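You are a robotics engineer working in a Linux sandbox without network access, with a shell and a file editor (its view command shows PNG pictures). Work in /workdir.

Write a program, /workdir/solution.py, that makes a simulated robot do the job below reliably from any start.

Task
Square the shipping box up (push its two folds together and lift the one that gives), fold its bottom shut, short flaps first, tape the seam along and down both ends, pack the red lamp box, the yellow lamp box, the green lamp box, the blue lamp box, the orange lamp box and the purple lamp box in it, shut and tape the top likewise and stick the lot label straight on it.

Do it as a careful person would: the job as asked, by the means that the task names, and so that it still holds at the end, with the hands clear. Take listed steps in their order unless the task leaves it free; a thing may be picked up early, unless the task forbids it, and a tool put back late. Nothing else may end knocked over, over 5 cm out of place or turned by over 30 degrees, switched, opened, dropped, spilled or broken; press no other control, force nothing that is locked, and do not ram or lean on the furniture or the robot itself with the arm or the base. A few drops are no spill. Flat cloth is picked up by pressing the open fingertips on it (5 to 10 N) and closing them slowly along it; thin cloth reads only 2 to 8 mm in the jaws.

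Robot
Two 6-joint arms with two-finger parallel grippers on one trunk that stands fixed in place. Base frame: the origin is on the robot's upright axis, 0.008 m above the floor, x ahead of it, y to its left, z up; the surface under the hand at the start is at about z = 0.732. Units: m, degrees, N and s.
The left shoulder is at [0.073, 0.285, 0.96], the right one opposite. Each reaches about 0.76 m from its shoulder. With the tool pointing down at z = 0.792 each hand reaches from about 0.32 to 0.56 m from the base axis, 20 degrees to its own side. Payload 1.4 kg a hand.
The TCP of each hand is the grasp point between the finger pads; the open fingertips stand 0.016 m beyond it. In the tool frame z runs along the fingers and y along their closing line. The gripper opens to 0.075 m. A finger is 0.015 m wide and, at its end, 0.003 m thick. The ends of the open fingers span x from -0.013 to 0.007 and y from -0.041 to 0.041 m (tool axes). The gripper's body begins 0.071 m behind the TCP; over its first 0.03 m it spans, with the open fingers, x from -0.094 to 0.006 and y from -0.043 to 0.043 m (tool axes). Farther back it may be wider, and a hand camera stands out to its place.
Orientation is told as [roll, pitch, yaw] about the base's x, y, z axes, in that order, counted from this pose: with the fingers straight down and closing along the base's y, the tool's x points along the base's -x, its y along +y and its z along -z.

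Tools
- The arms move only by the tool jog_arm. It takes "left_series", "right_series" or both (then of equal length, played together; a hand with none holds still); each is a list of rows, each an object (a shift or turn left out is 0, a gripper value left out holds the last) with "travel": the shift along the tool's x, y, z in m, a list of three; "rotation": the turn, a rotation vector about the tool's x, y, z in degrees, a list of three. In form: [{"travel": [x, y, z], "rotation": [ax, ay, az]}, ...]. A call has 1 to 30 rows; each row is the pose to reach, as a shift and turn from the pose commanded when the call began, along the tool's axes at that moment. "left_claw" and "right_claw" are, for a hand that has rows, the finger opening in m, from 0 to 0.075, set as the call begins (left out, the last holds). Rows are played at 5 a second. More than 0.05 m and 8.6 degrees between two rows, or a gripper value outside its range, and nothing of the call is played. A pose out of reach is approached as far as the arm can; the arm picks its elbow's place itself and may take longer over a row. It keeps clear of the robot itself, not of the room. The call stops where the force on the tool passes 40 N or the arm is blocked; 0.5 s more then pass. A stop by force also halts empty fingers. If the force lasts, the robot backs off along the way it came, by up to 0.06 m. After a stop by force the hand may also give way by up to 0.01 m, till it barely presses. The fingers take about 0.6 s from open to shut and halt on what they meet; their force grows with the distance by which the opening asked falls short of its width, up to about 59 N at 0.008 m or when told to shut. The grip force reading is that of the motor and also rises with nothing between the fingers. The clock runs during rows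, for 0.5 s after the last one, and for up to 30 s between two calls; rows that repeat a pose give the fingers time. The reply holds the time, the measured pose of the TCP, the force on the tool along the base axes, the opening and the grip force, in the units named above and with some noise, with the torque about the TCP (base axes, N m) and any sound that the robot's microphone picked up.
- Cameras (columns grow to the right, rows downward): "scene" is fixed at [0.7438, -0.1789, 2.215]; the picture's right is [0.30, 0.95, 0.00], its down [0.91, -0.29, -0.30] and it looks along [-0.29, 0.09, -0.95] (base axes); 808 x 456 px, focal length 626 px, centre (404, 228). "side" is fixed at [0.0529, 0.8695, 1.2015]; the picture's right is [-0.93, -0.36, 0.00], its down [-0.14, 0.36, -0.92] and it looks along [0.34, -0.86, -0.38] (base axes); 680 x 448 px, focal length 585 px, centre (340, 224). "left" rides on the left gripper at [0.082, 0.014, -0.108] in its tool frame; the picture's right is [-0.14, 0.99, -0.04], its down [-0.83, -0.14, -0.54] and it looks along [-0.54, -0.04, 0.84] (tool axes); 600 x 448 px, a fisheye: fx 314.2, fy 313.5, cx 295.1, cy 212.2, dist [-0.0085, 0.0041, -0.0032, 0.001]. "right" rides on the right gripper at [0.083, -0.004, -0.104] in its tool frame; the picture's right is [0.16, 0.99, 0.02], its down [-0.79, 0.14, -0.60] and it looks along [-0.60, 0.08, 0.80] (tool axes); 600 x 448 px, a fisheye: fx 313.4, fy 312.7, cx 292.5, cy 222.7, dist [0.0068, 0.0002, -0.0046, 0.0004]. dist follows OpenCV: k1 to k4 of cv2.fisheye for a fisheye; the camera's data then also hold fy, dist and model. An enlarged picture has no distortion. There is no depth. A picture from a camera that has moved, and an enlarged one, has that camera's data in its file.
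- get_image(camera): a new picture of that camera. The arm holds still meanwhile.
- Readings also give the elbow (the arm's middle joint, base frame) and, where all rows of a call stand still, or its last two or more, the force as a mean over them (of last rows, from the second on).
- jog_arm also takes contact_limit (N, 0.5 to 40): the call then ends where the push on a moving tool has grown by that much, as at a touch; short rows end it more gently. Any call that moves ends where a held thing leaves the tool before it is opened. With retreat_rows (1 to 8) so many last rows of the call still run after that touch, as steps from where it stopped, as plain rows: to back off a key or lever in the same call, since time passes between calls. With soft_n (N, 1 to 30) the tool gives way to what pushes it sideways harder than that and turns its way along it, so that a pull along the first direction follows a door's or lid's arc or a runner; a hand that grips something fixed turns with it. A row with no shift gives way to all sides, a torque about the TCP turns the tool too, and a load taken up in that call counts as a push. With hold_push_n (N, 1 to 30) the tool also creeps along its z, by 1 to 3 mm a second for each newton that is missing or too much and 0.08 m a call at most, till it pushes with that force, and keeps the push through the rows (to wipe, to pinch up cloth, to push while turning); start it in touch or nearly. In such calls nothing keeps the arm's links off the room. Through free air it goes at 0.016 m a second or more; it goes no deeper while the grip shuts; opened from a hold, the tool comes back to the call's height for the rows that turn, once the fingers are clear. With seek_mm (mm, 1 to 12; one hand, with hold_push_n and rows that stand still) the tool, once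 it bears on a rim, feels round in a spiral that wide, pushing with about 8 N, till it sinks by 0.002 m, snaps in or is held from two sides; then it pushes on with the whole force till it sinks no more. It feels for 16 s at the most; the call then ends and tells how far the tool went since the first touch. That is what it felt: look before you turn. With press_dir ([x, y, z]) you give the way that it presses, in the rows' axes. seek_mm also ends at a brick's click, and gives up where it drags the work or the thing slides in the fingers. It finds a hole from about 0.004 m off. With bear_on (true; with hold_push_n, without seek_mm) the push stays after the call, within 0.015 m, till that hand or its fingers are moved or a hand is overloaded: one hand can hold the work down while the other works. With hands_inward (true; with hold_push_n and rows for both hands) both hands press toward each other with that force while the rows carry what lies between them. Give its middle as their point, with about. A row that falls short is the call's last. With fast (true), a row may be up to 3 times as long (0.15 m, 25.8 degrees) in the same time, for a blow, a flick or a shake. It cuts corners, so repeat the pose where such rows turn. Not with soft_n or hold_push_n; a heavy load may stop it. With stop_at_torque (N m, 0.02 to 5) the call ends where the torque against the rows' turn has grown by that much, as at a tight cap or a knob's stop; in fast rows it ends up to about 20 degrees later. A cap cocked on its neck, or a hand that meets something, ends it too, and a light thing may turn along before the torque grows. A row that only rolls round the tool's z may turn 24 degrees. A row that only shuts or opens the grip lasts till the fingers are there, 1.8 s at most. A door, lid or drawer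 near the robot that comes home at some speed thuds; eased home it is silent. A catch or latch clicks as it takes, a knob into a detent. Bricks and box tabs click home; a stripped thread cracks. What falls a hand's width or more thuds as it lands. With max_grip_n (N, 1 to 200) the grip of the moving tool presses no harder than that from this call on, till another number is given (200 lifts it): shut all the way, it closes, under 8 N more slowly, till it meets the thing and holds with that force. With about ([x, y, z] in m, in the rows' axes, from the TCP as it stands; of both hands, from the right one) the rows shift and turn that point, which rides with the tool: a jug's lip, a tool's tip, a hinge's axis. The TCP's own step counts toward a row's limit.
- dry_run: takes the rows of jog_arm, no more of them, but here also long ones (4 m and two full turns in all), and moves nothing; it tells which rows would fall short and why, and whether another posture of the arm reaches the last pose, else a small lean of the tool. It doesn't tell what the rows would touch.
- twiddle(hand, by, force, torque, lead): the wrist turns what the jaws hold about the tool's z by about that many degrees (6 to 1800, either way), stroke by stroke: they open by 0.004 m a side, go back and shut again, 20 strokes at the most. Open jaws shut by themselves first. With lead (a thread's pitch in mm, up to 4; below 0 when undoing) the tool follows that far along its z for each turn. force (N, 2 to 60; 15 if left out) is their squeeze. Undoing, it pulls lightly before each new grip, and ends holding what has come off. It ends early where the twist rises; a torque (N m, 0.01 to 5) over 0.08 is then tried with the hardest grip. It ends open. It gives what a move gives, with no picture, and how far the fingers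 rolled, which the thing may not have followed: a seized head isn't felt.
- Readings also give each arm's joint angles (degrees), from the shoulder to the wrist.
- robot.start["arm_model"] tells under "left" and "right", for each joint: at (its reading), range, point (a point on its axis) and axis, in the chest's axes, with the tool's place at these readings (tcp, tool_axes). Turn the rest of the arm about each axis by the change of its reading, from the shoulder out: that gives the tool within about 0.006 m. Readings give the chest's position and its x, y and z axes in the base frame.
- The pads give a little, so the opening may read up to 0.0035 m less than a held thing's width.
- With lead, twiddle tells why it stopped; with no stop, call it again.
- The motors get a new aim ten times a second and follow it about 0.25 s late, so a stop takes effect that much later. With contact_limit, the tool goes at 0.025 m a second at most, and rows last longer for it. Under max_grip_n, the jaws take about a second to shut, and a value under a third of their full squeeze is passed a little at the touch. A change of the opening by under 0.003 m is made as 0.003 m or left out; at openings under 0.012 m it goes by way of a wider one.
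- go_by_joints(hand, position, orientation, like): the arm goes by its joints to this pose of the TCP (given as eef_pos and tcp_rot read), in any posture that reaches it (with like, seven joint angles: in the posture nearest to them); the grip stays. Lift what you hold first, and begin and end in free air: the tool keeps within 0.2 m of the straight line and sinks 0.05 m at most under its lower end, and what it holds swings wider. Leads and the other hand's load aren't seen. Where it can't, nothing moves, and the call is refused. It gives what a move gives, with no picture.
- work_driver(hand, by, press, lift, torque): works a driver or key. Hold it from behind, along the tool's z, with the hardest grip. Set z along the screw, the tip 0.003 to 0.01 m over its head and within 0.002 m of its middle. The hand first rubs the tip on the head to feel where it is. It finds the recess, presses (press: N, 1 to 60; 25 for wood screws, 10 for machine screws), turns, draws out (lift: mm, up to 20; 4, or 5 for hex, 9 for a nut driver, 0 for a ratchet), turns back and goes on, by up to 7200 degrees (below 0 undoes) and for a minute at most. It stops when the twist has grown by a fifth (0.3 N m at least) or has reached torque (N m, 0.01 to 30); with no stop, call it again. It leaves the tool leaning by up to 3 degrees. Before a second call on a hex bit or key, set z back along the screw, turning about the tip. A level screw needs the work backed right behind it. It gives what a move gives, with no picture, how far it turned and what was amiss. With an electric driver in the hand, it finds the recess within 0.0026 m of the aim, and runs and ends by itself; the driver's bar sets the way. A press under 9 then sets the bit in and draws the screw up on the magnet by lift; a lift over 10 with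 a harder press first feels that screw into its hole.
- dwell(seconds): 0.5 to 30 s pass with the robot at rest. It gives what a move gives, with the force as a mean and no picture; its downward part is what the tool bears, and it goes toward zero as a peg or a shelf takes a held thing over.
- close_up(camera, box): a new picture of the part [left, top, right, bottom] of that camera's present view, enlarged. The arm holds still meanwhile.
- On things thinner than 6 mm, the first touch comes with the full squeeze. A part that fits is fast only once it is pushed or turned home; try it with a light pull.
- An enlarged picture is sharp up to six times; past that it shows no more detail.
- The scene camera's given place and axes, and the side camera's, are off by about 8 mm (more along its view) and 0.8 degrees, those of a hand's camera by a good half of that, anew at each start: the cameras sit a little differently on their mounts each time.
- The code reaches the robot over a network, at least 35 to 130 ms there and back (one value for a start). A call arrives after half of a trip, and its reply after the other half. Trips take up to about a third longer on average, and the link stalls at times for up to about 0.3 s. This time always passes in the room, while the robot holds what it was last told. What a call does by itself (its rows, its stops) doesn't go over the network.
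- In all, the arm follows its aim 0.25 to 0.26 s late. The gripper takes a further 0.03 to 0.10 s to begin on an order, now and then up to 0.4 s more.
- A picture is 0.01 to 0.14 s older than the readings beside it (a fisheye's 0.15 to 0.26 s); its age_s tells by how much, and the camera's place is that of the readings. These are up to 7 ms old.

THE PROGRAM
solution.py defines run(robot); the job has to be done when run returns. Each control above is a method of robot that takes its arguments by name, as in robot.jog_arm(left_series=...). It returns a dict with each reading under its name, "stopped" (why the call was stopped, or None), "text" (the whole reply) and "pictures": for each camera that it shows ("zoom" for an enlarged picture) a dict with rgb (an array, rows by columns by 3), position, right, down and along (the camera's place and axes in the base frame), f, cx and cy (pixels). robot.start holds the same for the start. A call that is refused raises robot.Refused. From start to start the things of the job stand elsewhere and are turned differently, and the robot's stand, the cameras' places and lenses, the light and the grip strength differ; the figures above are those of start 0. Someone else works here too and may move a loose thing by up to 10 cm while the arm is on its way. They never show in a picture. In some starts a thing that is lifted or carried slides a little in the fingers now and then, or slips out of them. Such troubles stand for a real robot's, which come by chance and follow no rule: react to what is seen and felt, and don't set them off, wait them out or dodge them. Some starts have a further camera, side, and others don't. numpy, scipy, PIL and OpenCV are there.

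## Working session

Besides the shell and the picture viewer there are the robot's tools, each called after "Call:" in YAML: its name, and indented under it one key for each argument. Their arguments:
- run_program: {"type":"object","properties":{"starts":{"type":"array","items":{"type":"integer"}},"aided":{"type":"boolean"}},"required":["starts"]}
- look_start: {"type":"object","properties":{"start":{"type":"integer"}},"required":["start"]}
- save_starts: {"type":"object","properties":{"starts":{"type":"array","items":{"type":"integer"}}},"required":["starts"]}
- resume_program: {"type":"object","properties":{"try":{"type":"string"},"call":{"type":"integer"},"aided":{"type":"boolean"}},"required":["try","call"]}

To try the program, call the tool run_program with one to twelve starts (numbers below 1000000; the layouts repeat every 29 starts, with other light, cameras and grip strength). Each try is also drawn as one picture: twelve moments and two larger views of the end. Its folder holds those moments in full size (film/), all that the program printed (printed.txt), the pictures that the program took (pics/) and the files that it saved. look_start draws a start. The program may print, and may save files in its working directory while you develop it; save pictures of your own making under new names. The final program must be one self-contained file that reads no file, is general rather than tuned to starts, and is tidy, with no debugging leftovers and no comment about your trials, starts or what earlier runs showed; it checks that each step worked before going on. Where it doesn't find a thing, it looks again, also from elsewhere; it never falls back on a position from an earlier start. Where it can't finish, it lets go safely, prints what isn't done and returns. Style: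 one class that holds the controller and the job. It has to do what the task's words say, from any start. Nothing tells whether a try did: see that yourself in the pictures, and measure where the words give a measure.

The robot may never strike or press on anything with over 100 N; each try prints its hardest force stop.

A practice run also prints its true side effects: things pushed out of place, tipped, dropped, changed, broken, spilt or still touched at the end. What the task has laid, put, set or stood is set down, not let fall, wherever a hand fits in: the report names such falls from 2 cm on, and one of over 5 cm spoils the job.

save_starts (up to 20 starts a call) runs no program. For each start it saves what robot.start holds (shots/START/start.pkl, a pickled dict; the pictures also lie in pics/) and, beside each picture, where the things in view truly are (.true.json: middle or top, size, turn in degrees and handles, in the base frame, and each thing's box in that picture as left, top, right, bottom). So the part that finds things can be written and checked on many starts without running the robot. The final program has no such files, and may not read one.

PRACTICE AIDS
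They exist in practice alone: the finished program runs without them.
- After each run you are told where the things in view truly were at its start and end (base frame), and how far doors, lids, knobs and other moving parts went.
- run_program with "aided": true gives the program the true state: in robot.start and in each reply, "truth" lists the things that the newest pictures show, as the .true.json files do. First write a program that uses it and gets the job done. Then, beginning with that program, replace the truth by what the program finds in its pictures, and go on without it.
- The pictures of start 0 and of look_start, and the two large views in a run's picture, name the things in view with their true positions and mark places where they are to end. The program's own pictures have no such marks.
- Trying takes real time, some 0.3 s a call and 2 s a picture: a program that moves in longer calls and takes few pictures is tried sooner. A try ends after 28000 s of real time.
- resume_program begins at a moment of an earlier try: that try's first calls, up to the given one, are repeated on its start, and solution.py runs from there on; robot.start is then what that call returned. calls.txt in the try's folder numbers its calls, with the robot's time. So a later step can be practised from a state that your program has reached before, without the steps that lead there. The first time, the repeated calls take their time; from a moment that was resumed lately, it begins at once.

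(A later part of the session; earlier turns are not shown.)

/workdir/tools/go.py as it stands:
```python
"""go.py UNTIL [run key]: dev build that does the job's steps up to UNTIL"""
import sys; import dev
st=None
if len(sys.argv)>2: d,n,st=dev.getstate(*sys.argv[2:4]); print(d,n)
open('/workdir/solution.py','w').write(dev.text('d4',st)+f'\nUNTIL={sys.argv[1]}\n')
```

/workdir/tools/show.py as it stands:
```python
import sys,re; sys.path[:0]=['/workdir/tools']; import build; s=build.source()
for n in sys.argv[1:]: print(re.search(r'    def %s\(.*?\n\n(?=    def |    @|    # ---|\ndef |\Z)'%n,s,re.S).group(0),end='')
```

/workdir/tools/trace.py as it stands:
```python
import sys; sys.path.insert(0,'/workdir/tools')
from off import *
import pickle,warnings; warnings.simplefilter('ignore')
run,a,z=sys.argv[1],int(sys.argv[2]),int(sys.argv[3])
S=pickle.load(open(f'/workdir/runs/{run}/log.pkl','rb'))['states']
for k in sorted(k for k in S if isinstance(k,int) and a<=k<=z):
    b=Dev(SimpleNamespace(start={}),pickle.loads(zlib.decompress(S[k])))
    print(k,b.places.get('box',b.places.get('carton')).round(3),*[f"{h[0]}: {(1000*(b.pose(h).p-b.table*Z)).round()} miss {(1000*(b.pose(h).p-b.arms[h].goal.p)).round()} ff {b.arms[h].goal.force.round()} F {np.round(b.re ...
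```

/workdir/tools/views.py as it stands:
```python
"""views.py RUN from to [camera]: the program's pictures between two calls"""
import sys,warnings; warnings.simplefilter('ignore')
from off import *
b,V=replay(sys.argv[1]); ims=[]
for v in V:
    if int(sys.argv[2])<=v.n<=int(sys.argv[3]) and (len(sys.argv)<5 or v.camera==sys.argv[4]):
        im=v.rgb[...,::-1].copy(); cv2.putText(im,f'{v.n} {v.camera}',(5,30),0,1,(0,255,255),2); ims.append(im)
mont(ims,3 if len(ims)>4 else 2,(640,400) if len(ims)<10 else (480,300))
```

```bash
cd /workdir; ./py tools/show.py clasp_box end_aims move_both leave_box work_place shut_flaps; grep -n "keep_box_at\|slide_box\|nudge" src/*.py; grep -n "footing\|landed\|kept" runs/152*/out.txt
```

```text
    def clasp_box(self, across, up, squeeze):
        place = self.approach("box", lambda place: self.end_aims(place, across, up + 0.02, out=0.03))
        self.move_both([self.end_aims(place, across, up, out=out) for out in (0.012, 0)])
        self.move_both([self.end_aims(place, across, up, share * squeeze) for share in (0.3, 0.6, 1)])
        apart = np.linalg.norm(self.pose("left").p - self.pose("right").p)
        P("   apart", apart)
        self.expect(abs(apart - LENGTH - 0.012) < 0.015, "the hands get no hold of the box")
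        return place

    def end_aims(self, place, across, up, squeeze=0, out=0, down=0):
        """Aims with the shut fingertips against the two end walls, at a point across the box and up from the table."""
        u, a, toward = mix(place[2], X, Y), mix(place[2], Y, -X), mix((place[2] - 90) / 2, X, Y)
        point, ahead = vec(*place[:2], self.table + up) + across * a, mix(75, np.cross(Z, toward), -Z)
        return {hand: aim(point - side * (LENGTH / 2 + 0.007 + out) * u,
                          frame(mix(48, side * toward, ahead), -toward) @ spin(-25 * side * Z), side * squeeze * u - down * Z)
                for hand, side in SIDE.items()}

    def move_both(self, steps, step=0.01, turn=4):
        self.move({hand: [aims[hand] for aims in steps] for hand in HANDS}, step, turn)

    def leave_box(self, place, across, up):
        self.move_both([self.end_aims(place, across, up, squeeze) for squeeze in (7, 4, 0)]
                       + [self.end_aims(place, across, up, out=0.015), self.end_aims(place, across, up + 0.02, out=0.035)])
        self.note("box", place)
        for hand in HANDS:
            self.stand_back(hand)
        self.locate("box", "left")

    def work_place(self):
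        """Where the box can best be shut and taped."""
        def score(numbers):
            place = vec(*numbers, 90)
            lane = rod(*(self.on_box(aim(vec(along, 0, -0.06), DOWN), place).p for along in (-0.25, 0.16)), 0.03)
            free = min(1, self.gap(wire(self.standing_box(place)[::3]), apart) / 0.03, self.on_map(self.inland, place) / 0.02 - 4,
                       self.gap(lane, (*apart, "gun")) / 0.005)
            rooms = vec(*(self.room(hand, self.on_box(goal, place)) for hand, goal in hardest))
            taping = min(max(self.taping_ease(place + drift + spread, hold) for hold in self.gun_holds(True))
                         for spread in ((0.004, -0.005, 3, 0), (-0.004, 0.004, -3, 0)))
            return 2 * free + np.minimum(rooms / 10, 0.8).sum() + 2 * taping - np.abs(numbers - (0.435, 0.05, -72)) @ (2, 2, 0.005)

        strokes, apart = self.flap_strokes(), ("carton", "box", "table")
        drift = (-0.002, -0.01, 3, 0) if self.rim == ON_FLAPS else (0.001, -0.018, 9, 0)  # as the flaps are folded
        hardest = [("right", goal) for goal in (self.short_stroke(LEFT_FLAP)[-1], *strokes.both[2::4], strokes.hold[-1])]
        hardest += [("left", goal) for goal in (*self.short_stroke(RIGHT_FLAP)[2::6], strokes.front[3])]
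        return vec(*self.choose(score, [(0.41, 0.5), (-0.05, 0.14), (-88, -60)], 10, 6), 90)

    def shut_flaps(self):
        """Folds the short flaps in and the long ones over them. The right hand stays on to hold these down."""
        strokes, place = self.flap_strokes(), self.places["box"]
        self.crease_short_flap("left", RIGHT_FLAP, place)
        self.stand_back("left")
        self.crease_short_flap("right", LEFT_FLAP, place)
        self.insist(partial(self.hold_short_flaps, strokes, place), "the short flaps don't stay down")
        self.travel("left", self.on_box(strokes.back[0]), 0)
        self.expect(self.fold({"left": strokes.back}, (0, 90, 40, 90), 0.02), "the back flap doesn't fold")
        self.work({"left": strokes.back_on, "right": strokes.off_both}, 0.015)
        self.expect(self.fold({"left": strokes.back_down}, (0, 90, 90, 90), 0.02, 0.008), "the back flap doesn't go down")
        self.nudge_box()
        self.travel("right", self.on_box(strokes.hold[0]), 0.02)
        self.work({"right": strokes.hold}, 0.012)
        self.work({"left": strokes.off_back}, 0.015)
        self.follow_box()
        self.travel("left", self.on_box(strokes.front[0]))
        self.expect(self.fold({"left": strokes.front}, (90, 90, 90, 90), 0.014), "the front flap doesn't fold")
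        self.work({"right": strokes.bar}, 0.015)
        self.work({"left": strokes.off_front, "right": [self.bar(80, 17)] * 3}, 0.015)

src/50_gun.py:184:            self.slide_box(aside)
src/55_square.py:206:        self.keep_box_at(target, 0.018)
src/60_flaps.py:76:    def keep_box_at(self, place, play=0.027):
src/60_flaps.py:78:            self.slide_box(place)
src/60_flaps.py:84:            self.keep_box_at(place)
src/60_flaps.py:98:        self.keep_box_at(place)
src/60_flaps.py:117:        self.nudge_box()
src/65_tape.py:75:    def nudge_box(self):
src/65_tape.py:84:            P("   nudge", by, round(ease(0), 2), round(ease(by), 2))
src/65_tape.py:92:            self.short("nudged")
src/70_turn.py:28:    def slide_box(self, end):
src/75_pack.py:101:        self.slide_box(place)
src/90_job.py:15:                ("slide the box back", lambda: self.slide_box(self.work_place()), HANDS),
runs/152_start186/out.txt:20:   footing 0.0 landing [  0.4429   0.1037 -65.3266  90.    ] table 0.7331134518409876
runs/152_start186/out.txt:21:  [136] landed T: [0.368, 0.076, 0.865] -65.0 90 in [0.438, 0.108, 0.915] th [87.5] bb=0 fb=0 lb=0 lt=0 rb=0
runs/152_start186/out.txt:25:  [146] kept T: [0.343, 0.063, 0.865] -66.0 90 in [0.414, 0.094, 0.915] th [87.1] bb=0 fb=0 lb=0 lt=0 rb=0
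runs/152_start221/out.txt:22:   footing 0.005 landing [  0.4536   0.0917 -67.6398  90.    ] table 0.7442369948192967
runs/152_start221/out.txt:23:  [150] landed T: [0.382, 0.065, 0.88] -67.0 90 in [0.452, 0.094, 0.929] th [87.9] bb=1 fb=0 lb=0 lt=1
runs/152_start221/out.txt:27:  [160] kept T: [0.352, 0.054, 0.88] -69.0 90 in [0.423, 0.081, 0.929] th [89.1, 90.9] bb=1 fb=0 lb=0 lt=1
runs/152_start237/out.txt:21:   footing 0.01 landing [  0.4828   0.0474 -77.5809  90.    ] table 0.7460928020752895
runs/152_start237/out.txt:22:  [136] landed T: [0.398, 0.037, 0.881] -78.0 90 in [0.473, 0.053, 0.931] th [87.5] fb=0 lb=0
runs/152_start237/out.txt:26:  [146] kept T: [0.371, 0.03, 0.881] -79.0 90 in [0.447, 0.045, 0.931] th [87.5] fb=0 lb=0
runs/152_start247/out.txt:24:   footing 0.005 landing [  0.5023   0.0368 -77.1094  90.    ] table 0.7403304736636424
runs/152_start247/out.txt:25:  [138] landed T: [0.421, 0.032, 0.872] -78.0 90 in [0.496, 0.048, 0.922] th [86.9, 86.9] fb=0 lb=0 rb=0 rt=0
runs/152_start247/out.txt:29:  [148] kept T: [0.396, 0.022, 0.872] -78.0 90 in [0.471, 0.037, 0.922] th [84.6, 84.6] fb=0 lb=0 rb=0 rt=0
runs/152_start265/out.txt:24:   footing 0.01 landing [  0.4706   0.0557 -74.1847  90.    ] table 0.7458154204657839
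runs/152_start265/out.txt:25:  [151] landed T: [0.4, 0.045, 0.877] -73.0 90 in [0.473, 0.067, 0.927] th [86.1] fb=0 lb=0 lt=1
runs/152_start265/out.txt:29:  [161] kept T: [0.367, 0.031, 0.877] -75.0 90 in [0.441, 0.051, 0.927] th [86.3, 86.3] fb=0 lb=0 lt=1 rb=0
runs/152_start266/out.txt:23:   footing 0.005 landing [  0.4852   0.0588 -77.0196  90.    ] table 0.7465438803406967
runs/152_start266/out.txt:24:  [143] landed T: [0.401, 0.048, 0.881] -77.0 90 in [0.475, 0.065, 0.931] th [88.4] fb=0 lb=0
runs/152_start266/out.txt:28:  [153] kept T: [0.389, 0.044, 0.881] -59.0 90 in [0.455, 0.084, 0.931] th [66.2] fb=0 lb=0 lt=1
```

```bash
cd /workdir; sed -n 20,45p runs/152_start266/out.txt | cut -c1-220; ./py tools/trace.py 152_start266 143 154 | cut -c1-260
```

```text
[141] reach -20.1 left [ 31.  53.  14.  82.  97. -49.]
[  0.4511   0.0509 -77.0196  90.    ]
   box [  0.482   0.062 -77.608  88.441   0.888   2.187   1.185   0.945] 0.99
   footing 0.005 landing [  0.4852   0.0588 -77.0196  90.    ] table 0.7465438803406967
  [143] landed T: [0.401, 0.048, 0.881] -77.0 90 in [0.475, 0.065, 0.931] th [88.4] fb=0 lb=0
   box [  0.482   0.062 -77.61   88.622   0.888   1.968   1.211   1.008] 0.99
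   apart 0.22922492372656408
   box [  0.477   0.06  -59.423  87.596   0.001   0.06   11.878   0.   ] 0.61
  [153] kept T: [0.389, 0.044, 0.881] -59.0 90 in [0.455, 0.084, 0.931] th [66.2] fb=0 lb=0 lt=1

== [153] t=314.8 s4
   done: stand it on its head cpu 17
   box [  0.471   0.031 -59.856  86.052   0.      1.392  -1.884   0.405] 0.56
   box [  0.473   0.031 -59.915  85.781   0.      0.     -1.111   0.465] 0.77
   box [  0.469   0.076 -61.358  83.796   0.     56.     -0.831   0.936] 1.03
   miss left [ 8. -1.  8.]
  [159] (0, 56, 0, 0) T: [0.392, 0.048, 0.881] -61.0 90 in [0.459, 0.085, 0.931] th [83.0, 97.0] bb=-2 bt=2 fb=0 ft=0 rb=40
   AGAIN: short flap
[160] reach -19.8 left [35. 53. 14. 83. 96. 71.]
   box [  0.458   0.093 -59.621  83.959   0.     56.     -0.101   0.538] 1.03
   box [  0.458   0.094 -59.02   82.847  -0.327  56.036  -0.611   0.57 ] 1.0
   apart 0.23013047496508618
[168] reach -12.2 right [10. 79. 14. 75. 45. 20.]
   box [  0.48    0.059 -59.006  80.277   0.173  56.045  -0.622   0.377] 0.96
   box [  0.48    0.059 -58.904  79.834  -0.434  56.02   -0.031   0.431] 1.0
   box [  0.484   0.065 -62.922  89.337  -1.412  55.937   1.274   0.507] 1.01
143 [  0.485   0.059 -77.02   90.   ] l: [178. 362. 346.] miss [5. 1. 3.] ff [0. 0. 0.] F [ 0. -1.  2.] r: [ 227. -398.  276.] miss [ 2. -0.  1.] ff [0. 0. 0.] F [1. 0. 0.]
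144 [  0.482   0.062 -77.608  88.441] l: [451. 207. 105.] miss [ 0.  2. -0.] ff [ 0. -0.  0.] F [3. 1. 1.] r: [ 227. -398.  276.] miss [ 2. -0.  1.] ff [0. 0. 0.] F [0. 0. 0.]
145 [  0.482   0.062 -77.608  88.441] l: [451. 207. 105.] miss [ 0.  2. -0.] ff [ 0. -0.  0.] F [0. 1. 0.] r: [512. -84. 106.] miss [-1. -2.  1.] ff [ 0. -0.  0.] F [2. 0. 0.]
146 [  0.482   0.062 -77.608  88.441] l: [451. 207. 105.] miss [ 0.  2. -0.] ff [ 0. -0.  0.] F [0. 1. 0.] r: [512. -84. 106.] miss [-1. -2.  1.] ff [ 0. -0.  0.] F [2. 0. 0.]
147 [  0.482   0.062 -77.61   88.622] l: [457. 177.  88.] miss [0. 2. 3.] ff [ 0. -0.  0.] F [0. 1. 0.] r: [508. -54.  87.] miss [ 0. -1.  2.] ff [ 0. -0.  0.] F [ 1.  0. -0.]
148 [  0.482   0.062 -77.61   88.622] l: [457. 174.  88.] miss [-0. -2.  3.] ff [ 2. -7.  0.] F [-0.  5. -0.] r: [506. -50.  88.] miss [-2.  3.  3.] ff [-2.  7. -0.] F [-1. -6. -0.]
149 [  0.482   0.062 -77.61   88.622] l: [427. 154.  88.] miss [  2. -11.   3.] ff [ 2. -7. -1.] F [3. 2. 0.] r: [464. -50.  87.] miss [-13.  13.   2.] ff [-2.  7. -1.] F [ 4. -2. -1.]
150 [  0.482   0.062 -77.61   88.622] l: [415. 198. 102.] miss [-2. -1. -3.] ff [ 0. -0.  0.] F [ 1.  1. -0.] r: [483. -97.  99.] miss [-2.  1. -6.] ff [ 0. -0.  0.] F [-0.  0. -1.]
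151 [  0.451   0.051 -77.02   90.   ] l: [177. 362. 344.] miss [4. 1. 2.] ff [0. 0. 0.] F [-0.  1. -1.] r: [483. -97.  99.] miss [-2.  1. -6.] ff [ 0. -0.  0.] F [ 0.  0. -0.]
152 [  0.451   0.051 -77.02   90.   ] l: [176. 362. 344.] miss [3. 1. 2.] ff [0. 0. 0.] F [ 0.  1. -1.] r: [ 228. -398.  277.] miss [ 3. -0.  2.] ff [0. 0. 0.] F [ 2. -0.  2.]
153 [  0.477   0.06  -59.423  87.596] l: [176. 362. 344.] miss [3. 1. 2.] ff [0. 0. 0.] F [ 0.  1. -1.] r: [ 228. -398.  277.] miss [ 3. -0.  2.] ff [0. 0. 0.] F [ 2. -0.  2.]
154 [  0.477   0.06  -59.423  87.596] l: [545. -57. 290.] miss [-2.  1.  0.] ff [0. 0. 0.] F [-4.  3. -1.] r: [ 228. -398.  277.] miss [3. 0. 2.] ff [0. 0. 0.] F [2. 0. 1.]
```

```bash
cd /workdir/tools; ../py views.py 152_start266 142 154 scene; ls ../runs/152_start266/pics | sed -n 1,200p | tr '\n' ' '
```

```text
000_left.json 000_left.png 000_right.json 000_right.png 000_scene.json 000_scene.png 000_side.json 000_side.png 006_scene.json 006_scene.png 007_zoom.json 007_zoom.png 008_zoom.json 008_zoom.png 012_left.json 012_left.png 015_left.json 015_left.png 019_left.json 019_left.png 022_left.json 022_left.png 026_left.json 026_left.png 029_left.json 029_left.png 033_left.json 033_left.png 036_left.json 036_left.png 042_right.json 042_right.png 046_right.json 046_right.png 050_right.json 050_right.png 053_right.json 053_right.png 057_right.json 057_right.png 061_right.json 061_right.png 064_right.json 064_right.png 068_right.json 068_right.png 070_zoom.json 070_zoom.png 072_zoom.json 072_zoom.png 073_zoom.json 073_zoom.png 074_zoom.json 074_zoom.png 075_zoom.json 075_zoom.png 076_zoom.json 076_zoom.png 077_zoom.json 077_zoom.png 078_zoom.json 078_zoom.png 079_zoom.json 079_zoom.png 082_scene.json 082_scene.png 097_left.json 097_left.png 107_left.json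 107_left.png 113_left.json 113_left.png 121_zoom.json 121_zoom.png 122_zoom.json 122_zoom.png 130_zoom.json 130_zoom.png 133_zoom.json 133_zoom.png 134_zoom.json 134_zoom.png 157_zoom.json 157_zoom.png 164_zoom.json 164_zoom.png 170_zoom.json 170_zoom.png 173_zoom.json 173_zoom.png 181_zoom.json 181_zoom.png 183_zoom.json 183_zoom.png 185_zoom.json 185_zoom.png 188_zoom.json 188_zoom.png 190_zoom.json 190_zoom.png 193_zoom.json 193_zoom.png 201_zoom.json 201_zoom.png 203_zoom.json 203_zoom.png 205_zoom.json 205_zoom.png 210_zoom.json 210_zoom.png 212_zoom.json 212_zoom.png 216_zoom.json 216_zoom.png 218_zoom.json 218_zoom.png 221_zoom.json 221_zoom.png 224_zoom.json 224_zoom.png 228_zoom.json 228_zoom.png 232_zoom.json 232_zoom.png 236_zoom.json 236_zoom.png 240_zoom.json 240_zoom.png 242_zoom.json 242_zoom.png 246_left.json 246_left.png 252_left.json 252_left.png 257_left.json 257_left.png 265_left.json 265_left.png 269_left.json 269_left.png 276_left.json 276_left.png 277_zoom.json 277_zoom.png 296_zoom.json 296_zoom.png 301_left.json 301_left.png 302_zoom.json 302_zoom.png 325_left.json 325_left.png 
```

View /workdir/view/a.png

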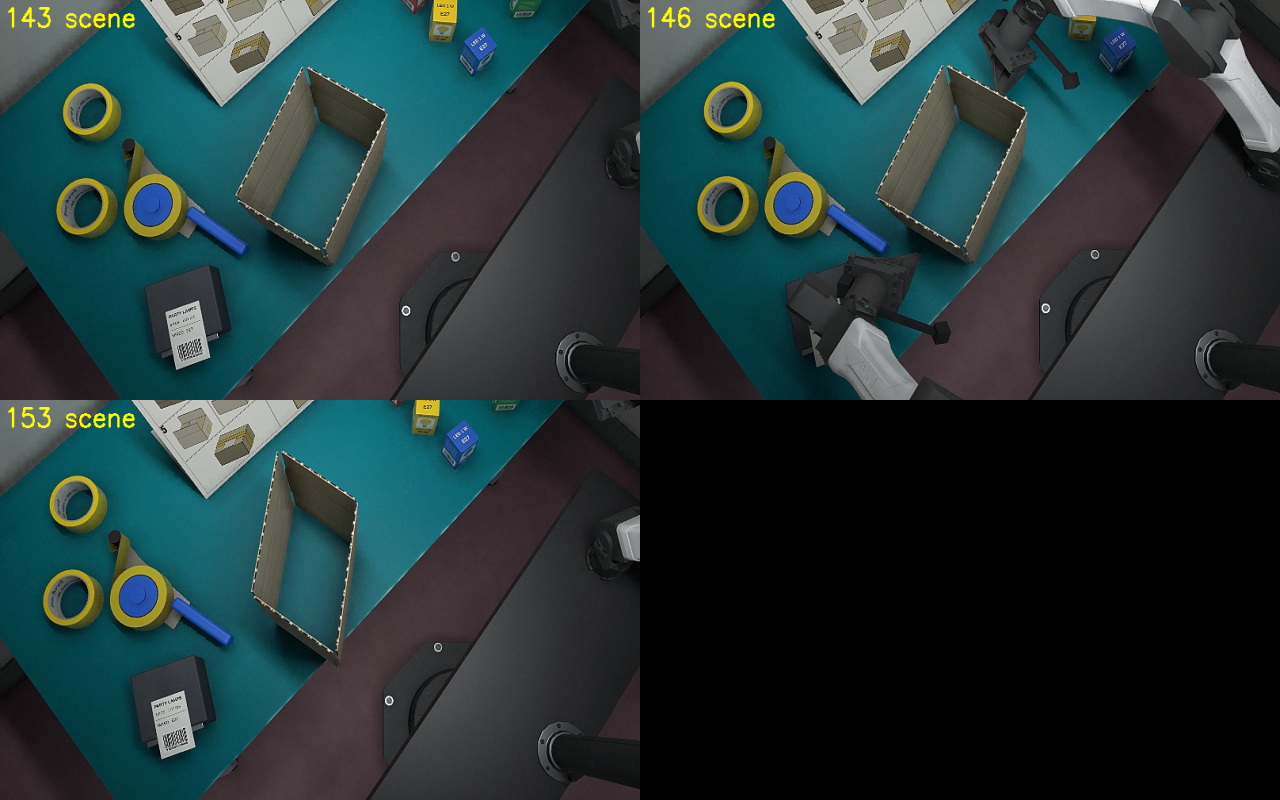

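```bash
cd /workdir/tools; ../py go.py 19
```

```text
(no output)
```

Call:
run_program:
  starts: [273,274,275,276,277,278,279,280,281,282,283,284]
  aided: true

```text
start 273: the program ran to its end; ended at 1206 s after 559 calls; force stops 0; side effects: none; picture: runs/153_start273/film.png
truly, at the start (base frame, m): shipping box middle [0.465, 0.079, 0.735], turned -85.0 degrees; red lamp box middle [0.315, -0.213, 0.776], turned 60.0 degrees; shipping box inside top [0.416, 0.074, 0.812], turned -85.0 degrees; yellow lamp box middle [0.327, -0.452, 0.776], turned -15.0 degrees; green lamp box middle [0.514, -0.405, 0.776], turned 123.0 degrees; blue lamp box middle [0.414, -0.378, 0.776], turned -27.0 degrees; orange lamp box middle [0.525, -0.317, 0.776], turned -42.0 degrees; purple lamp box middle [0.426, -0.268, 0.776], turned -40.0 degrees; lot label middle [0.468, 0.44, 0.809], turned -95.0 degrees; shipping box left bottom flap middle [0.373, 0.106, 0.742], turned to 0.0 degrees (shut 90.0, open 0.0); shipping box front bottom flap middle [0.372, 0.07, 0.735], turned to 0.0 degrees (shut 90.0, open 0.0); shipping box back bottom flap middle [0.385, -0.079, 0.744], turned to 0.0 degrees (shut 90.0, open 0.0); shipping box left wall middle [0.462, 0.114, 0.742], turned to 2.0 degrees (shut 90.0, open 0.0); shipping box right bottom flap middle [0.393, -0.113, 0.738], turned to -0.0 degrees (shut 90.0, open 0.0); shipping box back wall middle [0.479, -0.07, 0.744], turned to 178.0 degrees (shut 90.0, open 0.0); shipping box left top flap middle [0.552, 0.122, 0.742], turned to 0.0 degrees (shut 90.0, open 0.0)
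truly, at the end (base frame, m): shipping box middle [0.526, 0.014, 0.791], turned -69.0 degrees; red lamp box middle [0.473, 0.063, 0.783], turned 19.0 degrees; shipping box inside top [0.455, -0.014, 0.741], turned -69.0 degrees; yellow lamp box middle [0.524, -0.063, 0.783], turned -161.0 degrees; green lamp box middle [0.497, 0.001, 0.779], turned -159.0 degrees; blue lamp box middle [0.415, 0.041, 0.783], turned -161.0 degrees; orange lamp box middle [0.463, -0.081, 0.783], turned 19.0 degrees; purple lamp box middle [0.436, -0.021, 0.779], turned 21.0 degrees; lot label middle [0.488, -0.002, 0.848], turned -159.0 degrees; label feeder middle [0.506, 0.437, 0.771], turned -95.0 degrees
truly, parts that move: shipping box left bottom flap turns from 90 (shut) to 0 (open) degrees: 0 at the start, 0 to 111.2 on the way, 89.7 at the end; shipping box front bottom flap turns from 90 (shut) to 0 (open) degrees: 0 at the start, -4.9 to 90.3 on the way, 90 at the end; shipping box back bottom flap turns from 90 (shut) to 0 (open) degrees: 0 at the start, -5.6 to 90.3 on the way, 90 at the end; shipping box left wall turns from 90 (shut) to 0 (open) degrees: 2 at the start, 2 to 135 on the way, 89 at the end; shipping box right bottom flap turns from 90 (shut) to 0 (open) degrees: -0 at the start, -0 to 109.8 on the way, 89.9 at the end; shipping box back wall turns from 90 (shut) to 0 (open) degrees: 178 at the start, 45 to 178 on the way, 91 at the end; shipping box left top flap turns from 90 (shut) to 0 (open) degrees: 0 at the start, 0 to 102.7 on the way, 89.9 at the end; shipping box front top flap turns from 90 (shut) to 0 (open) degrees: 0 at the start, -0.8 to 90.3 on the way, 90.2 at the end

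start 274: the program ran to its end; ended at 1257 s after 553 calls; force stops 0; side effects: none; picture: runs/153_start274/film.png
truly, at the start (base frame, m): shipping box middle [0.492, 0.159, 0.733], turned -84.0 degrees; red lamp box middle [0.411, -0.474, 0.772], turned -100.0 degrees; shipping box inside top [0.443, 0.154, 0.81], turned -84.0 degrees; yellow lamp box middle [0.412, -0.155, 0.772], turned -158.0 degrees; green lamp box middle [0.445, -0.269, 0.772], turned -144.0 degrees; blue lamp box middle [0.621, -0.353, 0.772], turned -103.0 degrees; orange lamp box middle [0.554, -0.19, 0.772], turned 78.0 degrees; purple lamp box middle [0.459, -0.352, 0.772], turned -163.0 degrees; lot label middle [0.495, 0.534, 0.806], turned -66.0 degrees; shipping box back bottom flap middle [0.414, 0.0, 0.742], turned to 0.0 degrees (shut 90.0, open 0.0); shipping box front bottom flap middle [0.399, 0.149, 0.733], turned to 0.0 degrees (shut 90.0, open 0.0); shipping box left bottom flap middle [0.399, 0.185, 0.74], turned to 0.0 degrees (shut 90.0, open 0.0); shipping box right bottom flap middle [0.422, -0.034, 0.736], turned to -0.0 degrees (shut 90.0, open 0.0); shipping box back wall middle [0.508, 0.01, 0.742], turned to 178.0 degrees (shut 90.0, open 0.0); shipping box left wall middle [0.488, 0.194, 0.74], turned to 2.0 degrees (shut 90.0, open 0.0); shipping box right wall middle [0.511, -0.025, 0.736], turned to 2.0 degrees (shut 90.0, open 0.0)
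truly, at the end (base frame, m): shipping box middle [0.506, 0.096, 0.789], turned -67.0 degrees; red lamp box middle [0.454, 0.14, 0.779], turned -67.0 degrees; shipping box inside top [0.436, 0.066, 0.739], turned -67.0 degrees; yellow lamp box middle [0.508, 0.02, 0.779], turned 22.0 degrees; green lamp box middle [0.48, 0.082, 0.776], turned -67.0 degrees; blue lamp box middle [0.398, 0.118, 0.779], turned 23.0 degrees; orange lamp box middle [0.448, -0.005, 0.779], turned 114.0 degrees; purple lamp box middle [0.42, 0.059, 0.776], turned -156.0 degrees; lot label middle [0.473, 0.079, 0.846], turned -157.0 degrees; shipping box left top flap middle [0.409, 0.132, 0.841], turned to 89.8 degrees (shut 90.0, open 0.0); shipping box left wall middle [0.393, 0.166, 0.789], turned to 87.4 degrees (shut 90.0, open 0.0)
truly, parts that move: shipping box back bottom flap turns from 90 (shut) to 0 (open) degrees: 0 at the start, -7.2 to 90.3 on the way, 90 at the end; shipping box front bottom flap turns from 90 (shut) to 0 (open) degrees: 0 at the start, -5.6 to 90.3 on the way, 90 at the end; shipping box left bottom flap turns from 90 (shut) to 0 (open) degrees: 0 at the start, 0 to 111.3 on the way, 89.7 at the end; shipping box right bottom flap turns from 90 (shut) to 0 (open) degrees: -0 at the start, -0 to 111 on the way, 89.8 at the end; shipping box back wall turns from 90 (shut) to 0 (open) degrees: 178 at the start, 45 to 178 on the way, 92.6 at the end; shipping box left wall turns from 90 (shut) to 0 (open) degrees: 2 at the start, 2 to 135 on the way, 87.4 at the end; shipping box right wall turns from 90 (shut) to 0 (open) degrees: 2 at the start, 2 to 91.7 on the way, 87.4 at the end; shipping box left top flap turns from 90 (shut) to 0 (open) degrees: 0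 at the start, 0 to 99.5 on the way, 89.8 at the end

start 275: the program ran to its end; ended at 1185 s after 557 calls; force stops 0; side effects: none; picture: runs/153_start275/film.png
truly, at the start (base frame, m): shipping box middle [0.521, -0.067, 0.739], turned -90.0 degrees; red lamp box middle [0.452, -0.467, 0.78], turned 172.0 degrees; shipping box inside top [0.472, -0.066, 0.816], turned -90.0 degrees; yellow lamp box middle [0.341, -0.311, 0.78], turned 48.0 degrees; green lamp box middle [0.332, -0.506, 0.78], turned -105.0 degrees; blue lamp box middle [0.542, -0.489, 0.78], turned 118.0 degrees; orange lamp box middle [0.336, -0.582, 0.78], turned 62.0 degrees; purple lamp box middle [0.587, -0.393, 0.78], turned 124.0 degrees; lot label middle [0.502, 0.366, 0.812], turned -84.0 degrees; shipping box right bottom flap middle [0.431, -0.251, 0.742], turned to -0.0 degrees (shut 90.0, open 0.0); label feeder middle [0.54, 0.369, 0.775], turned -84.0 degrees; blue tape gun middle [0.497, 0.184, 0.766], turned -6.0 degrees; shipping box back bottom flap middle [0.427, -0.216, 0.748], turned to 0.0 degrees (shut 90.0, open 0.0); shipping box right wall middle [0.521, -0.252, 0.742], turned to 2.0 degrees (shut 90.0, open 0.0); shipping box back wall middle [0.521, -0.216, 0.748], turned to 178.0 degrees (shut 90.0, open 0.0); shipping box left bottom flap middle [0.431, -0.031, 0.745], turned to 0.0 degrees (shut 90.0, open 0.0)
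truly, at the end (base frame, m): shipping box middle [0.529, -0.03, 0.795], turned -66.0 degrees; red lamp box middle [0.473, 0.011, 0.788], turned 112.0 degrees; shipping box inside top [0.459, -0.061, 0.745], turned -66.0 degrees; yellow lamp box middle [0.53, -0.112, 0.788], turned -156.0 degrees; green lamp box middle [0.502, -0.046, 0.784], turned -66.0 degrees; blue lamp box middle [0.416, -0.008, 0.788], turned 111.0 degrees; orange lamp box middle [0.473, -0.136, 0.788], turned -159.0 degrees; purple lamp box middle [0.443, -0.071, 0.784], turned 113.0 degrees; lot label middle [0.494, -0.048, 0.852], turned -156.0 degrees; shipping box back top flap middle [0.425, -0.08, 0.85], turned to 90.1 degrees (shut 90.0, open 0.0); shipping box right top flap middle [0.489, -0.131, 0.846], turned to 89.8 degrees (shut 90.0, open 0.0); shipping box back wall middle [0.39, -0.096, 0.795], turned to 91.5 degrees (shut 90.0, open 0.0); shipping box right wall middle [0.505, -0.165, 0.795], turned to 88.5 degrees (shut 90.0, open 0.0); shipping box front top flap middle [0.494, -0.046, 0.85], turned to 90.2 degrees (shut 90.0, open 0.0); shipping box back bottom flap middle [0.425, -0.08, 0.739], turned to 90.0 degrees (shut 90.0, open 0.0); shipping box right bottom flap middle [0.489, -0.131, 0.743], turned to 89.7 degrees (shut 90.0, open 0.0)
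truly, parts that move: shipping box right bottom flap turns from 90 (shut) to 0 (open) degrees: -0 at the start, -0 to 110.4 on the way, 89.7 at the end; shipping box back bottom flap turns from 90 (shut) to 0 (open) degrees: 0 at the start, -5.4 to 90.3 on the way, 90 at the end; shipping box right wall turns from 90 (shut) to 0 (open) degrees: 2 at the start, 2 to 135 on the way, 88.5 at the end; shipping box back wall turns from 90 (shut) to 0 (open) degrees: 178 at the start, 45 to 178 on the way, 91.5 at the end; shipping box left bottom flap turns from 90 (shut) to 0 (open) degrees: 0 at the start, 0 to 108.2 on the way, 89.7 at the end; shipping box front bottom flap turns from 90 (shut) to 0 (open) degrees: 0 at the start, -5.9 to 90.3 on the way, 90 at the end; shipping box right top flap turns from 90 (shut) to 0 (open) degrees: -0 at the start, -0 to 99 on the way, 89.8 at the end; shipping box left wall turns from 90 (shut) to 0 (open) degrees: 2 at the start, 2 to 135 on the way, 88.5 at the end

start 276: the program ran to its end; ended at 1192 s after 537 calls; force stops 0; side effects: none; picture: runs/153_start276/film.png
truly, at the start (base frame, m): shipping box middle [0.545, -0.013, 0.743], turned -109.0 degrees; red lamp box middle [0.448, -0.561, 0.784], turned 107.0 degrees; shipping box inside top [0.498, 0.002, 0.819], turned -109.0 degrees; yellow lamp box middle [0.503, -0.453, 0.784], turned 8.0 degrees; green lamp box middle [0.374, -0.39, 0.784], turned -173.0 degrees; blue lamp box middle [0.366, -0.522, 0.784], turned -105.0 degrees; orange lamp box middle [0.546, -0.329, 0.784], turned -45.0 degrees; purple lamp box middle [0.454, -0.312, 0.784], turned -55.0 degrees; lot label middle [0.59, 0.384, 0.816], turned -104.0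 degrees; shipping box back bottom flap middle [0.408, -0.126, 0.752], turned to 0.0 degrees (shut 90.0, open 0.0); shipping box front bottom flap middle [0.456, 0.016, 0.743], turned to 0.0 degrees (shut 90.0, open 0.0); shipping box left bottom flap middle [0.471, 0.048, 0.749], turned to 0.0 degrees (shut 90.0, open 0.0); shipping box right bottom flap middle [0.401, -0.16, 0.745], turned to -0.0 degrees (shut 90.0, open 0.0); shipping box back wall middle [0.497, -0.156, 0.752], turned to 178.0 degrees (shut 90.0, open 0.0); shipping box left wall middle [0.556, 0.02, 0.749], turned to 2.0 degrees (shut 90.0, open 0.0); shipping box left top flap middle [0.641, -0.009, 0.749], turned to 0.0 degrees (shut 90.0, open 0.0)
truly, at the end (base frame, m): shipping box middle [0.546, 0.018, 0.798], turned -67.0 degrees; red lamp box middle [0.49, 0.065, 0.791], turned 21.0 degrees; shipping box inside top [0.475, -0.012, 0.749], turned -67.0 degrees; yellow lamp box middle [0.546, -0.06, 0.791], turned -159.0 degrees; green lamp box middle [0.52, 0.004, 0.787], turned -157.0 degrees; blue lamp box middle [0.43, 0.043, 0.791], turned 111.0 degrees; orange lamp box middle [0.484, -0.081, 0.791], turned -69.0 degrees; purple lamp box middle [0.456, -0.017, 0.787], turned 23.0 degrees; lot label middle [0.508, 0.0, 0.856], turned -157.0 degrees
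truly, parts that move: shipping box back bottom flap turns from 90 (shut) to 0 (open) degrees: 0 at the start, -4.5 to 90.3 on the way, 90 at the end; shipping box front bottom flap turns from 90 (shut) to 0 (open) degrees: 0 at the start, -5.3 to 90.3 on the way, 90 at the end; shipping box left bottom flap turns from 90 (shut) to 0 (open) degrees: 0 at the start, 0 to 109.7 on the way, 89.7 at the end; shipping box right bottom flap turns from 90 (shut) to 0 (open) degrees: -0 at the start, -0 to 109.3 on the way, 89.7 at the end; shipping box back wall turns from 90 (shut) to 0 (open) degrees: 178 at the start, 45 to 178 on the way, 90.9 at the end; shipping box left wall turns from 90 (shut) to 0 (open) degrees: 2 at the start, 2 to 135 on the way, 89.1 at the end; shipping box left top flap turns from 90 (shut) to 0 (open) degrees: 0 at the start, 0 to 101.6 on the way, 89.9 at the end; shipping box front top flap turns from 90 (shut) to 0 (open) degrees: 0 at the start, -1.3 to 90.3 on the way, 90.2 at the end

start 277: the program ran to its end; ended at 1299 s after 571 calls; force stops 0; side effects: none; picture: runs/153_start277/film.png
truly, at the start (base frame, m): shipping box middle [0.458, 0.165, 0.748], turned -70.0 degrees; red lamp box middle [0.509, -0.27, 0.789], turned 140.0 degrees; shipping box inside top [0.412, 0.148, 0.825], turned -70.0 degrees; yellow lamp box middle [0.393, -0.291, 0.789], turned 3.0 degrees; green lamp box middle [0.585, -0.236, 0.789], turned -48.0 degrees; blue lamp box middle [0.571, -0.153, 0.789], turned 124.0 degrees; orange lamp box middle [0.437, -0.18, 0.789], turned 125.0 degrees; purple lamp box middle [0.373, -0.131, 0.789], turned -71.0 degrees; lot label middle [0.361, 0.6, 0.821], turned -93.0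 degrees; shipping box left bottom flap middle [0.362, 0.167, 0.754], turned to 0.0 degrees (shut 90.0, open 0.0); shipping box front bottom flap middle [0.37, 0.133, 0.748], turned to 0.0 degrees (shut 90.0, open 0.0); shipping box back bottom flap middle [0.421, -0.008, 0.757], turned to 0.0 degrees (shut 90.0, open 0.0); shipping box left wall middle [0.446, 0.198, 0.754], turned to 2.0 degrees (shut 90.0, open 0.0); shipping box right bottom flap middle [0.437, -0.04, 0.751], turned to -0.0 degrees (shut 90.0, open 0.0); shipping box back wall middle [0.509, 0.024, 0.757], turned to 178.0 degrees (shut 90.0, open 0.0); shipping box left top flap middle [0.531, 0.229, 0.754], turned to 0.0 degrees (shut 90.0, open 0.0)
truly, at the end (base frame, m): shipping box middle [0.509, 0.088, 0.804], turned -65.0 degrees; red lamp box middle [0.451, 0.137, 0.797], turned 111.0 degrees; shipping box inside top [0.44, 0.056, 0.754], turned -65.0 degrees; yellow lamp box middle [0.509, 0.013, 0.797], turned -156.0 degrees; green lamp box middle [0.48, 0.075, 0.793], turned -155.0 degrees; blue lamp box middle [0.394, 0.116, 0.797], turned 23.0 degrees; orange lamp box middle [0.451, -0.01, 0.797], turned 23.0 degrees; purple lamp box middle [0.421, 0.052, 0.793], turned 24.0 degrees; lot label middle [0.472, 0.072, 0.861], turned -155.0 degrees; shipping box left top flap middle [0.41, 0.122, 0.855], turned to 89.9 degrees (shut 90.0, open 0.0); shipping box left wall middle [0.393, 0.156, 0.804], turned to 88.8 degrees (shut 90.0, open 0.0)
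truly, parts that move: shipping box left bottom flap turns from 90 (shut) to 0 (open) degrees: 0 at the start, 0 to 111 on the way, 89.7 at the end; shipping box front bottom flap turns from 90 (shut) to 0 (open) degrees: 0 at the start, -4.1 to 90.3 on the way, 90 at the end; shipping box back bottom flap turns from 90 (shut) to 0 (open) degrees: 0 at the start, -5.4 to 90.3 on the way, 90 at the end; shipping box left wall turns from 90 (shut) to 0 (open) degrees: 2 at the start, 2 to 135 on the way, 88.8 at the end; shipping box right bottom flap turns from 90 (shut) to 0 (open) degrees: -0 at the start, -0 to 110.1 on the way, 89.8 at the end; shipping box back wall turns from 90 (shut) to 0 (open) degrees: 178 at the start, 45 to 178 on the way, 91.2 at the end; shipping box left top flap turns from 90 (shut) to 0 (open) degrees: 0 at the start, 0 to 96.2 on the way, 89.9 at the end; shipping box front top flap turns from 90 (shut) to 0 (open) degrees: 0 at the start, -0.4 to 90.3 on the way, 90.2 at the end

start 278: the program ran to its end; ended at 1201 s after 554 calls; force stops 0; side effects: none; picture: runs/153_start278/film.png
truly, at the start (base frame, m): red lamp box middle [0.6, -0.232, 0.787], turned -146.0 degrees; shipping box inside top [0.456, 0.149, 0.824], turned -86.0 degrees; yellow lamp box middle [0.384, -0.202, 0.787], turned 75.0 degrees; green lamp box middle [0.462, -0.434, 0.787], turned 131.0 degrees; blue lamp box middle [0.529, -0.375, 0.787], turned -83.0 degrees; orange lamp box middle [0.399, -0.304, 0.787], turned -175.0 degrees; purple lamp box middle [0.49, -0.188, 0.787], turned -64.0 degrees; lot label middle [0.462, 0.494, 0.82], turned -90.0 degrees; shipping box back bottom flap middle [0.422, -0.004, 0.756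], turned to 0.0 degrees (shut 90.0, open 0.0); shipping box front bottom flap middle [0.412, 0.146, 0.747], turned to 0.0 degrees (shut 90.0, open 0.0); shipping box right bottom flap middle [0.428, -0.039, 0.75], turned to -0.0 degrees (shut 90.0, open 0.0); shipping box left bottom flap middle [0.413, 0.181, 0.754], turned to 0.0 degrees (shut 90.0, open 0.0); shipping box back wall middle [0.515, 0.002, 0.756], turned to 178.0 degrees (shut 90.0, open 0.0); shipping box right wall middle [0.518, -0.033, 0.75], turned to 2.0 degrees (shut 90.0, open 0.0); shipping box left wall middle [0.503, 0.187, 0.754], turned to 2.0 degrees (shut 90.0, open 0.0); shipping box back top flap middle [0.609, 0.009, 0.756], turned to 0.0 degrees (shut 90.0, open 0.0)
truly, at the end (base frame, m): shipping box middle [0.506, 0.098, 0.803], turned -63.0 degrees; red lamp box middle [0.45, 0.137, 0.794], turned 26.0 degrees; shipping box inside top [0.437, 0.064, 0.753], turned -63.0 degrees; yellow lamp box middle [0.513, 0.02, 0.794], turned -158.0 degrees; green lamp box middle [0.482, 0.081, 0.79], turned -152.0 degrees; blue lamp box middle [0.393, 0.115, 0.794], turned 116.0 degrees; orange lamp box middle [0.461, -0.007, 0.794], turned 30.0 degrees; purple lamp box middle [0.421, 0.055, 0.79], turned 28.0 degrees; lot label middle [0.473, 0.08, 0.86], turned -153.0 degrees; shipping box left top flap middle [0.407, 0.128, 0.855], turned to 89.9 degrees (shut 90.0, open 0.0); shipping box left wall middle [0.388, 0.161, 0.803], turned to 87.7 degrees (shut 90.0, open 0.0); label feeder middle [0.5, 0.494, 0.783], turned -90.0 degrees; blue tape gun middle [0.508, 0.328, 0.774], turned 4.0 degrees; shipping box back top flap middle [0.406, 0.041, 0.858], turned to 90.2 degrees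 (shut 90.0, open 0.0)
truly, parts that move: shipping box back bottom flap turns from 90 (shut) to 0 (open) degrees: 0 at the start, -5 to 90.3 on the way, 90 at the end; shipping box front bottom flap turns from 90 (shut) to 0 (open) degrees: 0 at the start, -3.6 to 90.3 on the way, 90 at the end; shipping box right bottom flap turns from 90 (shut) to 0 (open) degrees: -0 at the start, -0 to 109.1 on the way, 89.7 at the end; shipping box left bottom flap turns from 90 (shut) to 0 (open) degrees: 0 at the start, -0.2 to 113.7 on the way, 89.7 at the end; shipping box back wall turns from 90 (shut) to 0 (open) degrees: 178 at the start, 45 to 178 on the way, 92.3 at the end; shipping box right wall turns from 90 (shut) to 0 (open) degrees: 2 at the start, 2 to 91.8 on the way, 87.7 at the end; shipping box left wall turns from 90 (shut) to 0 (open) degrees: 2 at the start, 2 to 135 on the way, 87.7 at the end; shipping box back top flap turns from 90 (shut) to 0 (open) degrees: 0 at the start, -5.5 to 90.3 on the way, 90.2 at the end

start 279: the program ran to its end; ended at 1185 s after 538 calls; force stops 0; side effects: none; picture: runs/153_start279/film.png
truly, at the start (base frame, m): shipping box middle [0.55, 0.106, 0.75], turned -106.0 degrees; red lamp box middle [0.498, -0.291, 0.791], turned -108.0 degrees; shipping box inside top [0.502, 0.12, 0.827], turned -106.0 degrees; yellow lamp box middle [0.398, -0.292, 0.791], turned -76.0 degrees; green lamp box middle [0.352, -0.22, 0.791], turned -98.0 degrees; blue lamp box middle [0.435, -0.175, 0.791], turned -139.0 degrees; orange lamp box middle [0.328, -0.353, 0.791], turned 1.0 degrees; purple lamp box middle [0.334, -0.421, 0.791], turned -109.0 degrees; lot label middle [0.476, 0.53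, 0.823], turned -75.0 degrees; shipping box back bottom flap middle [0.418, -0.012, 0.759], turned to 0.0 degrees (shut 90.0, open 0.0); shipping box front bottom flap middle [0.459, 0.132, 0.75], turned to 0.0 degrees (shut 90.0, open 0.0); shipping box left bottom flap middle [0.473, 0.165, 0.757], turned to 0.0 degrees (shut 90.0, open 0.0); shipping box back wall middle [0.508, -0.038, 0.759], turned to 178.0 degrees (shut 90.0, open 0.0); shipping box left wall middle [0.559, 0.14, 0.757], turned to 2.0 degrees (shut 90.0, open 0.0); shipping box back top flap middle [0.598, -0.064, 0.759], turned to 0.0 degrees (shut 90.0, open 0.0); shipping box front top flap middle [0.64, 0.08, 0.75], turned to 0.0 degrees (shut 90.0, open 0.0)
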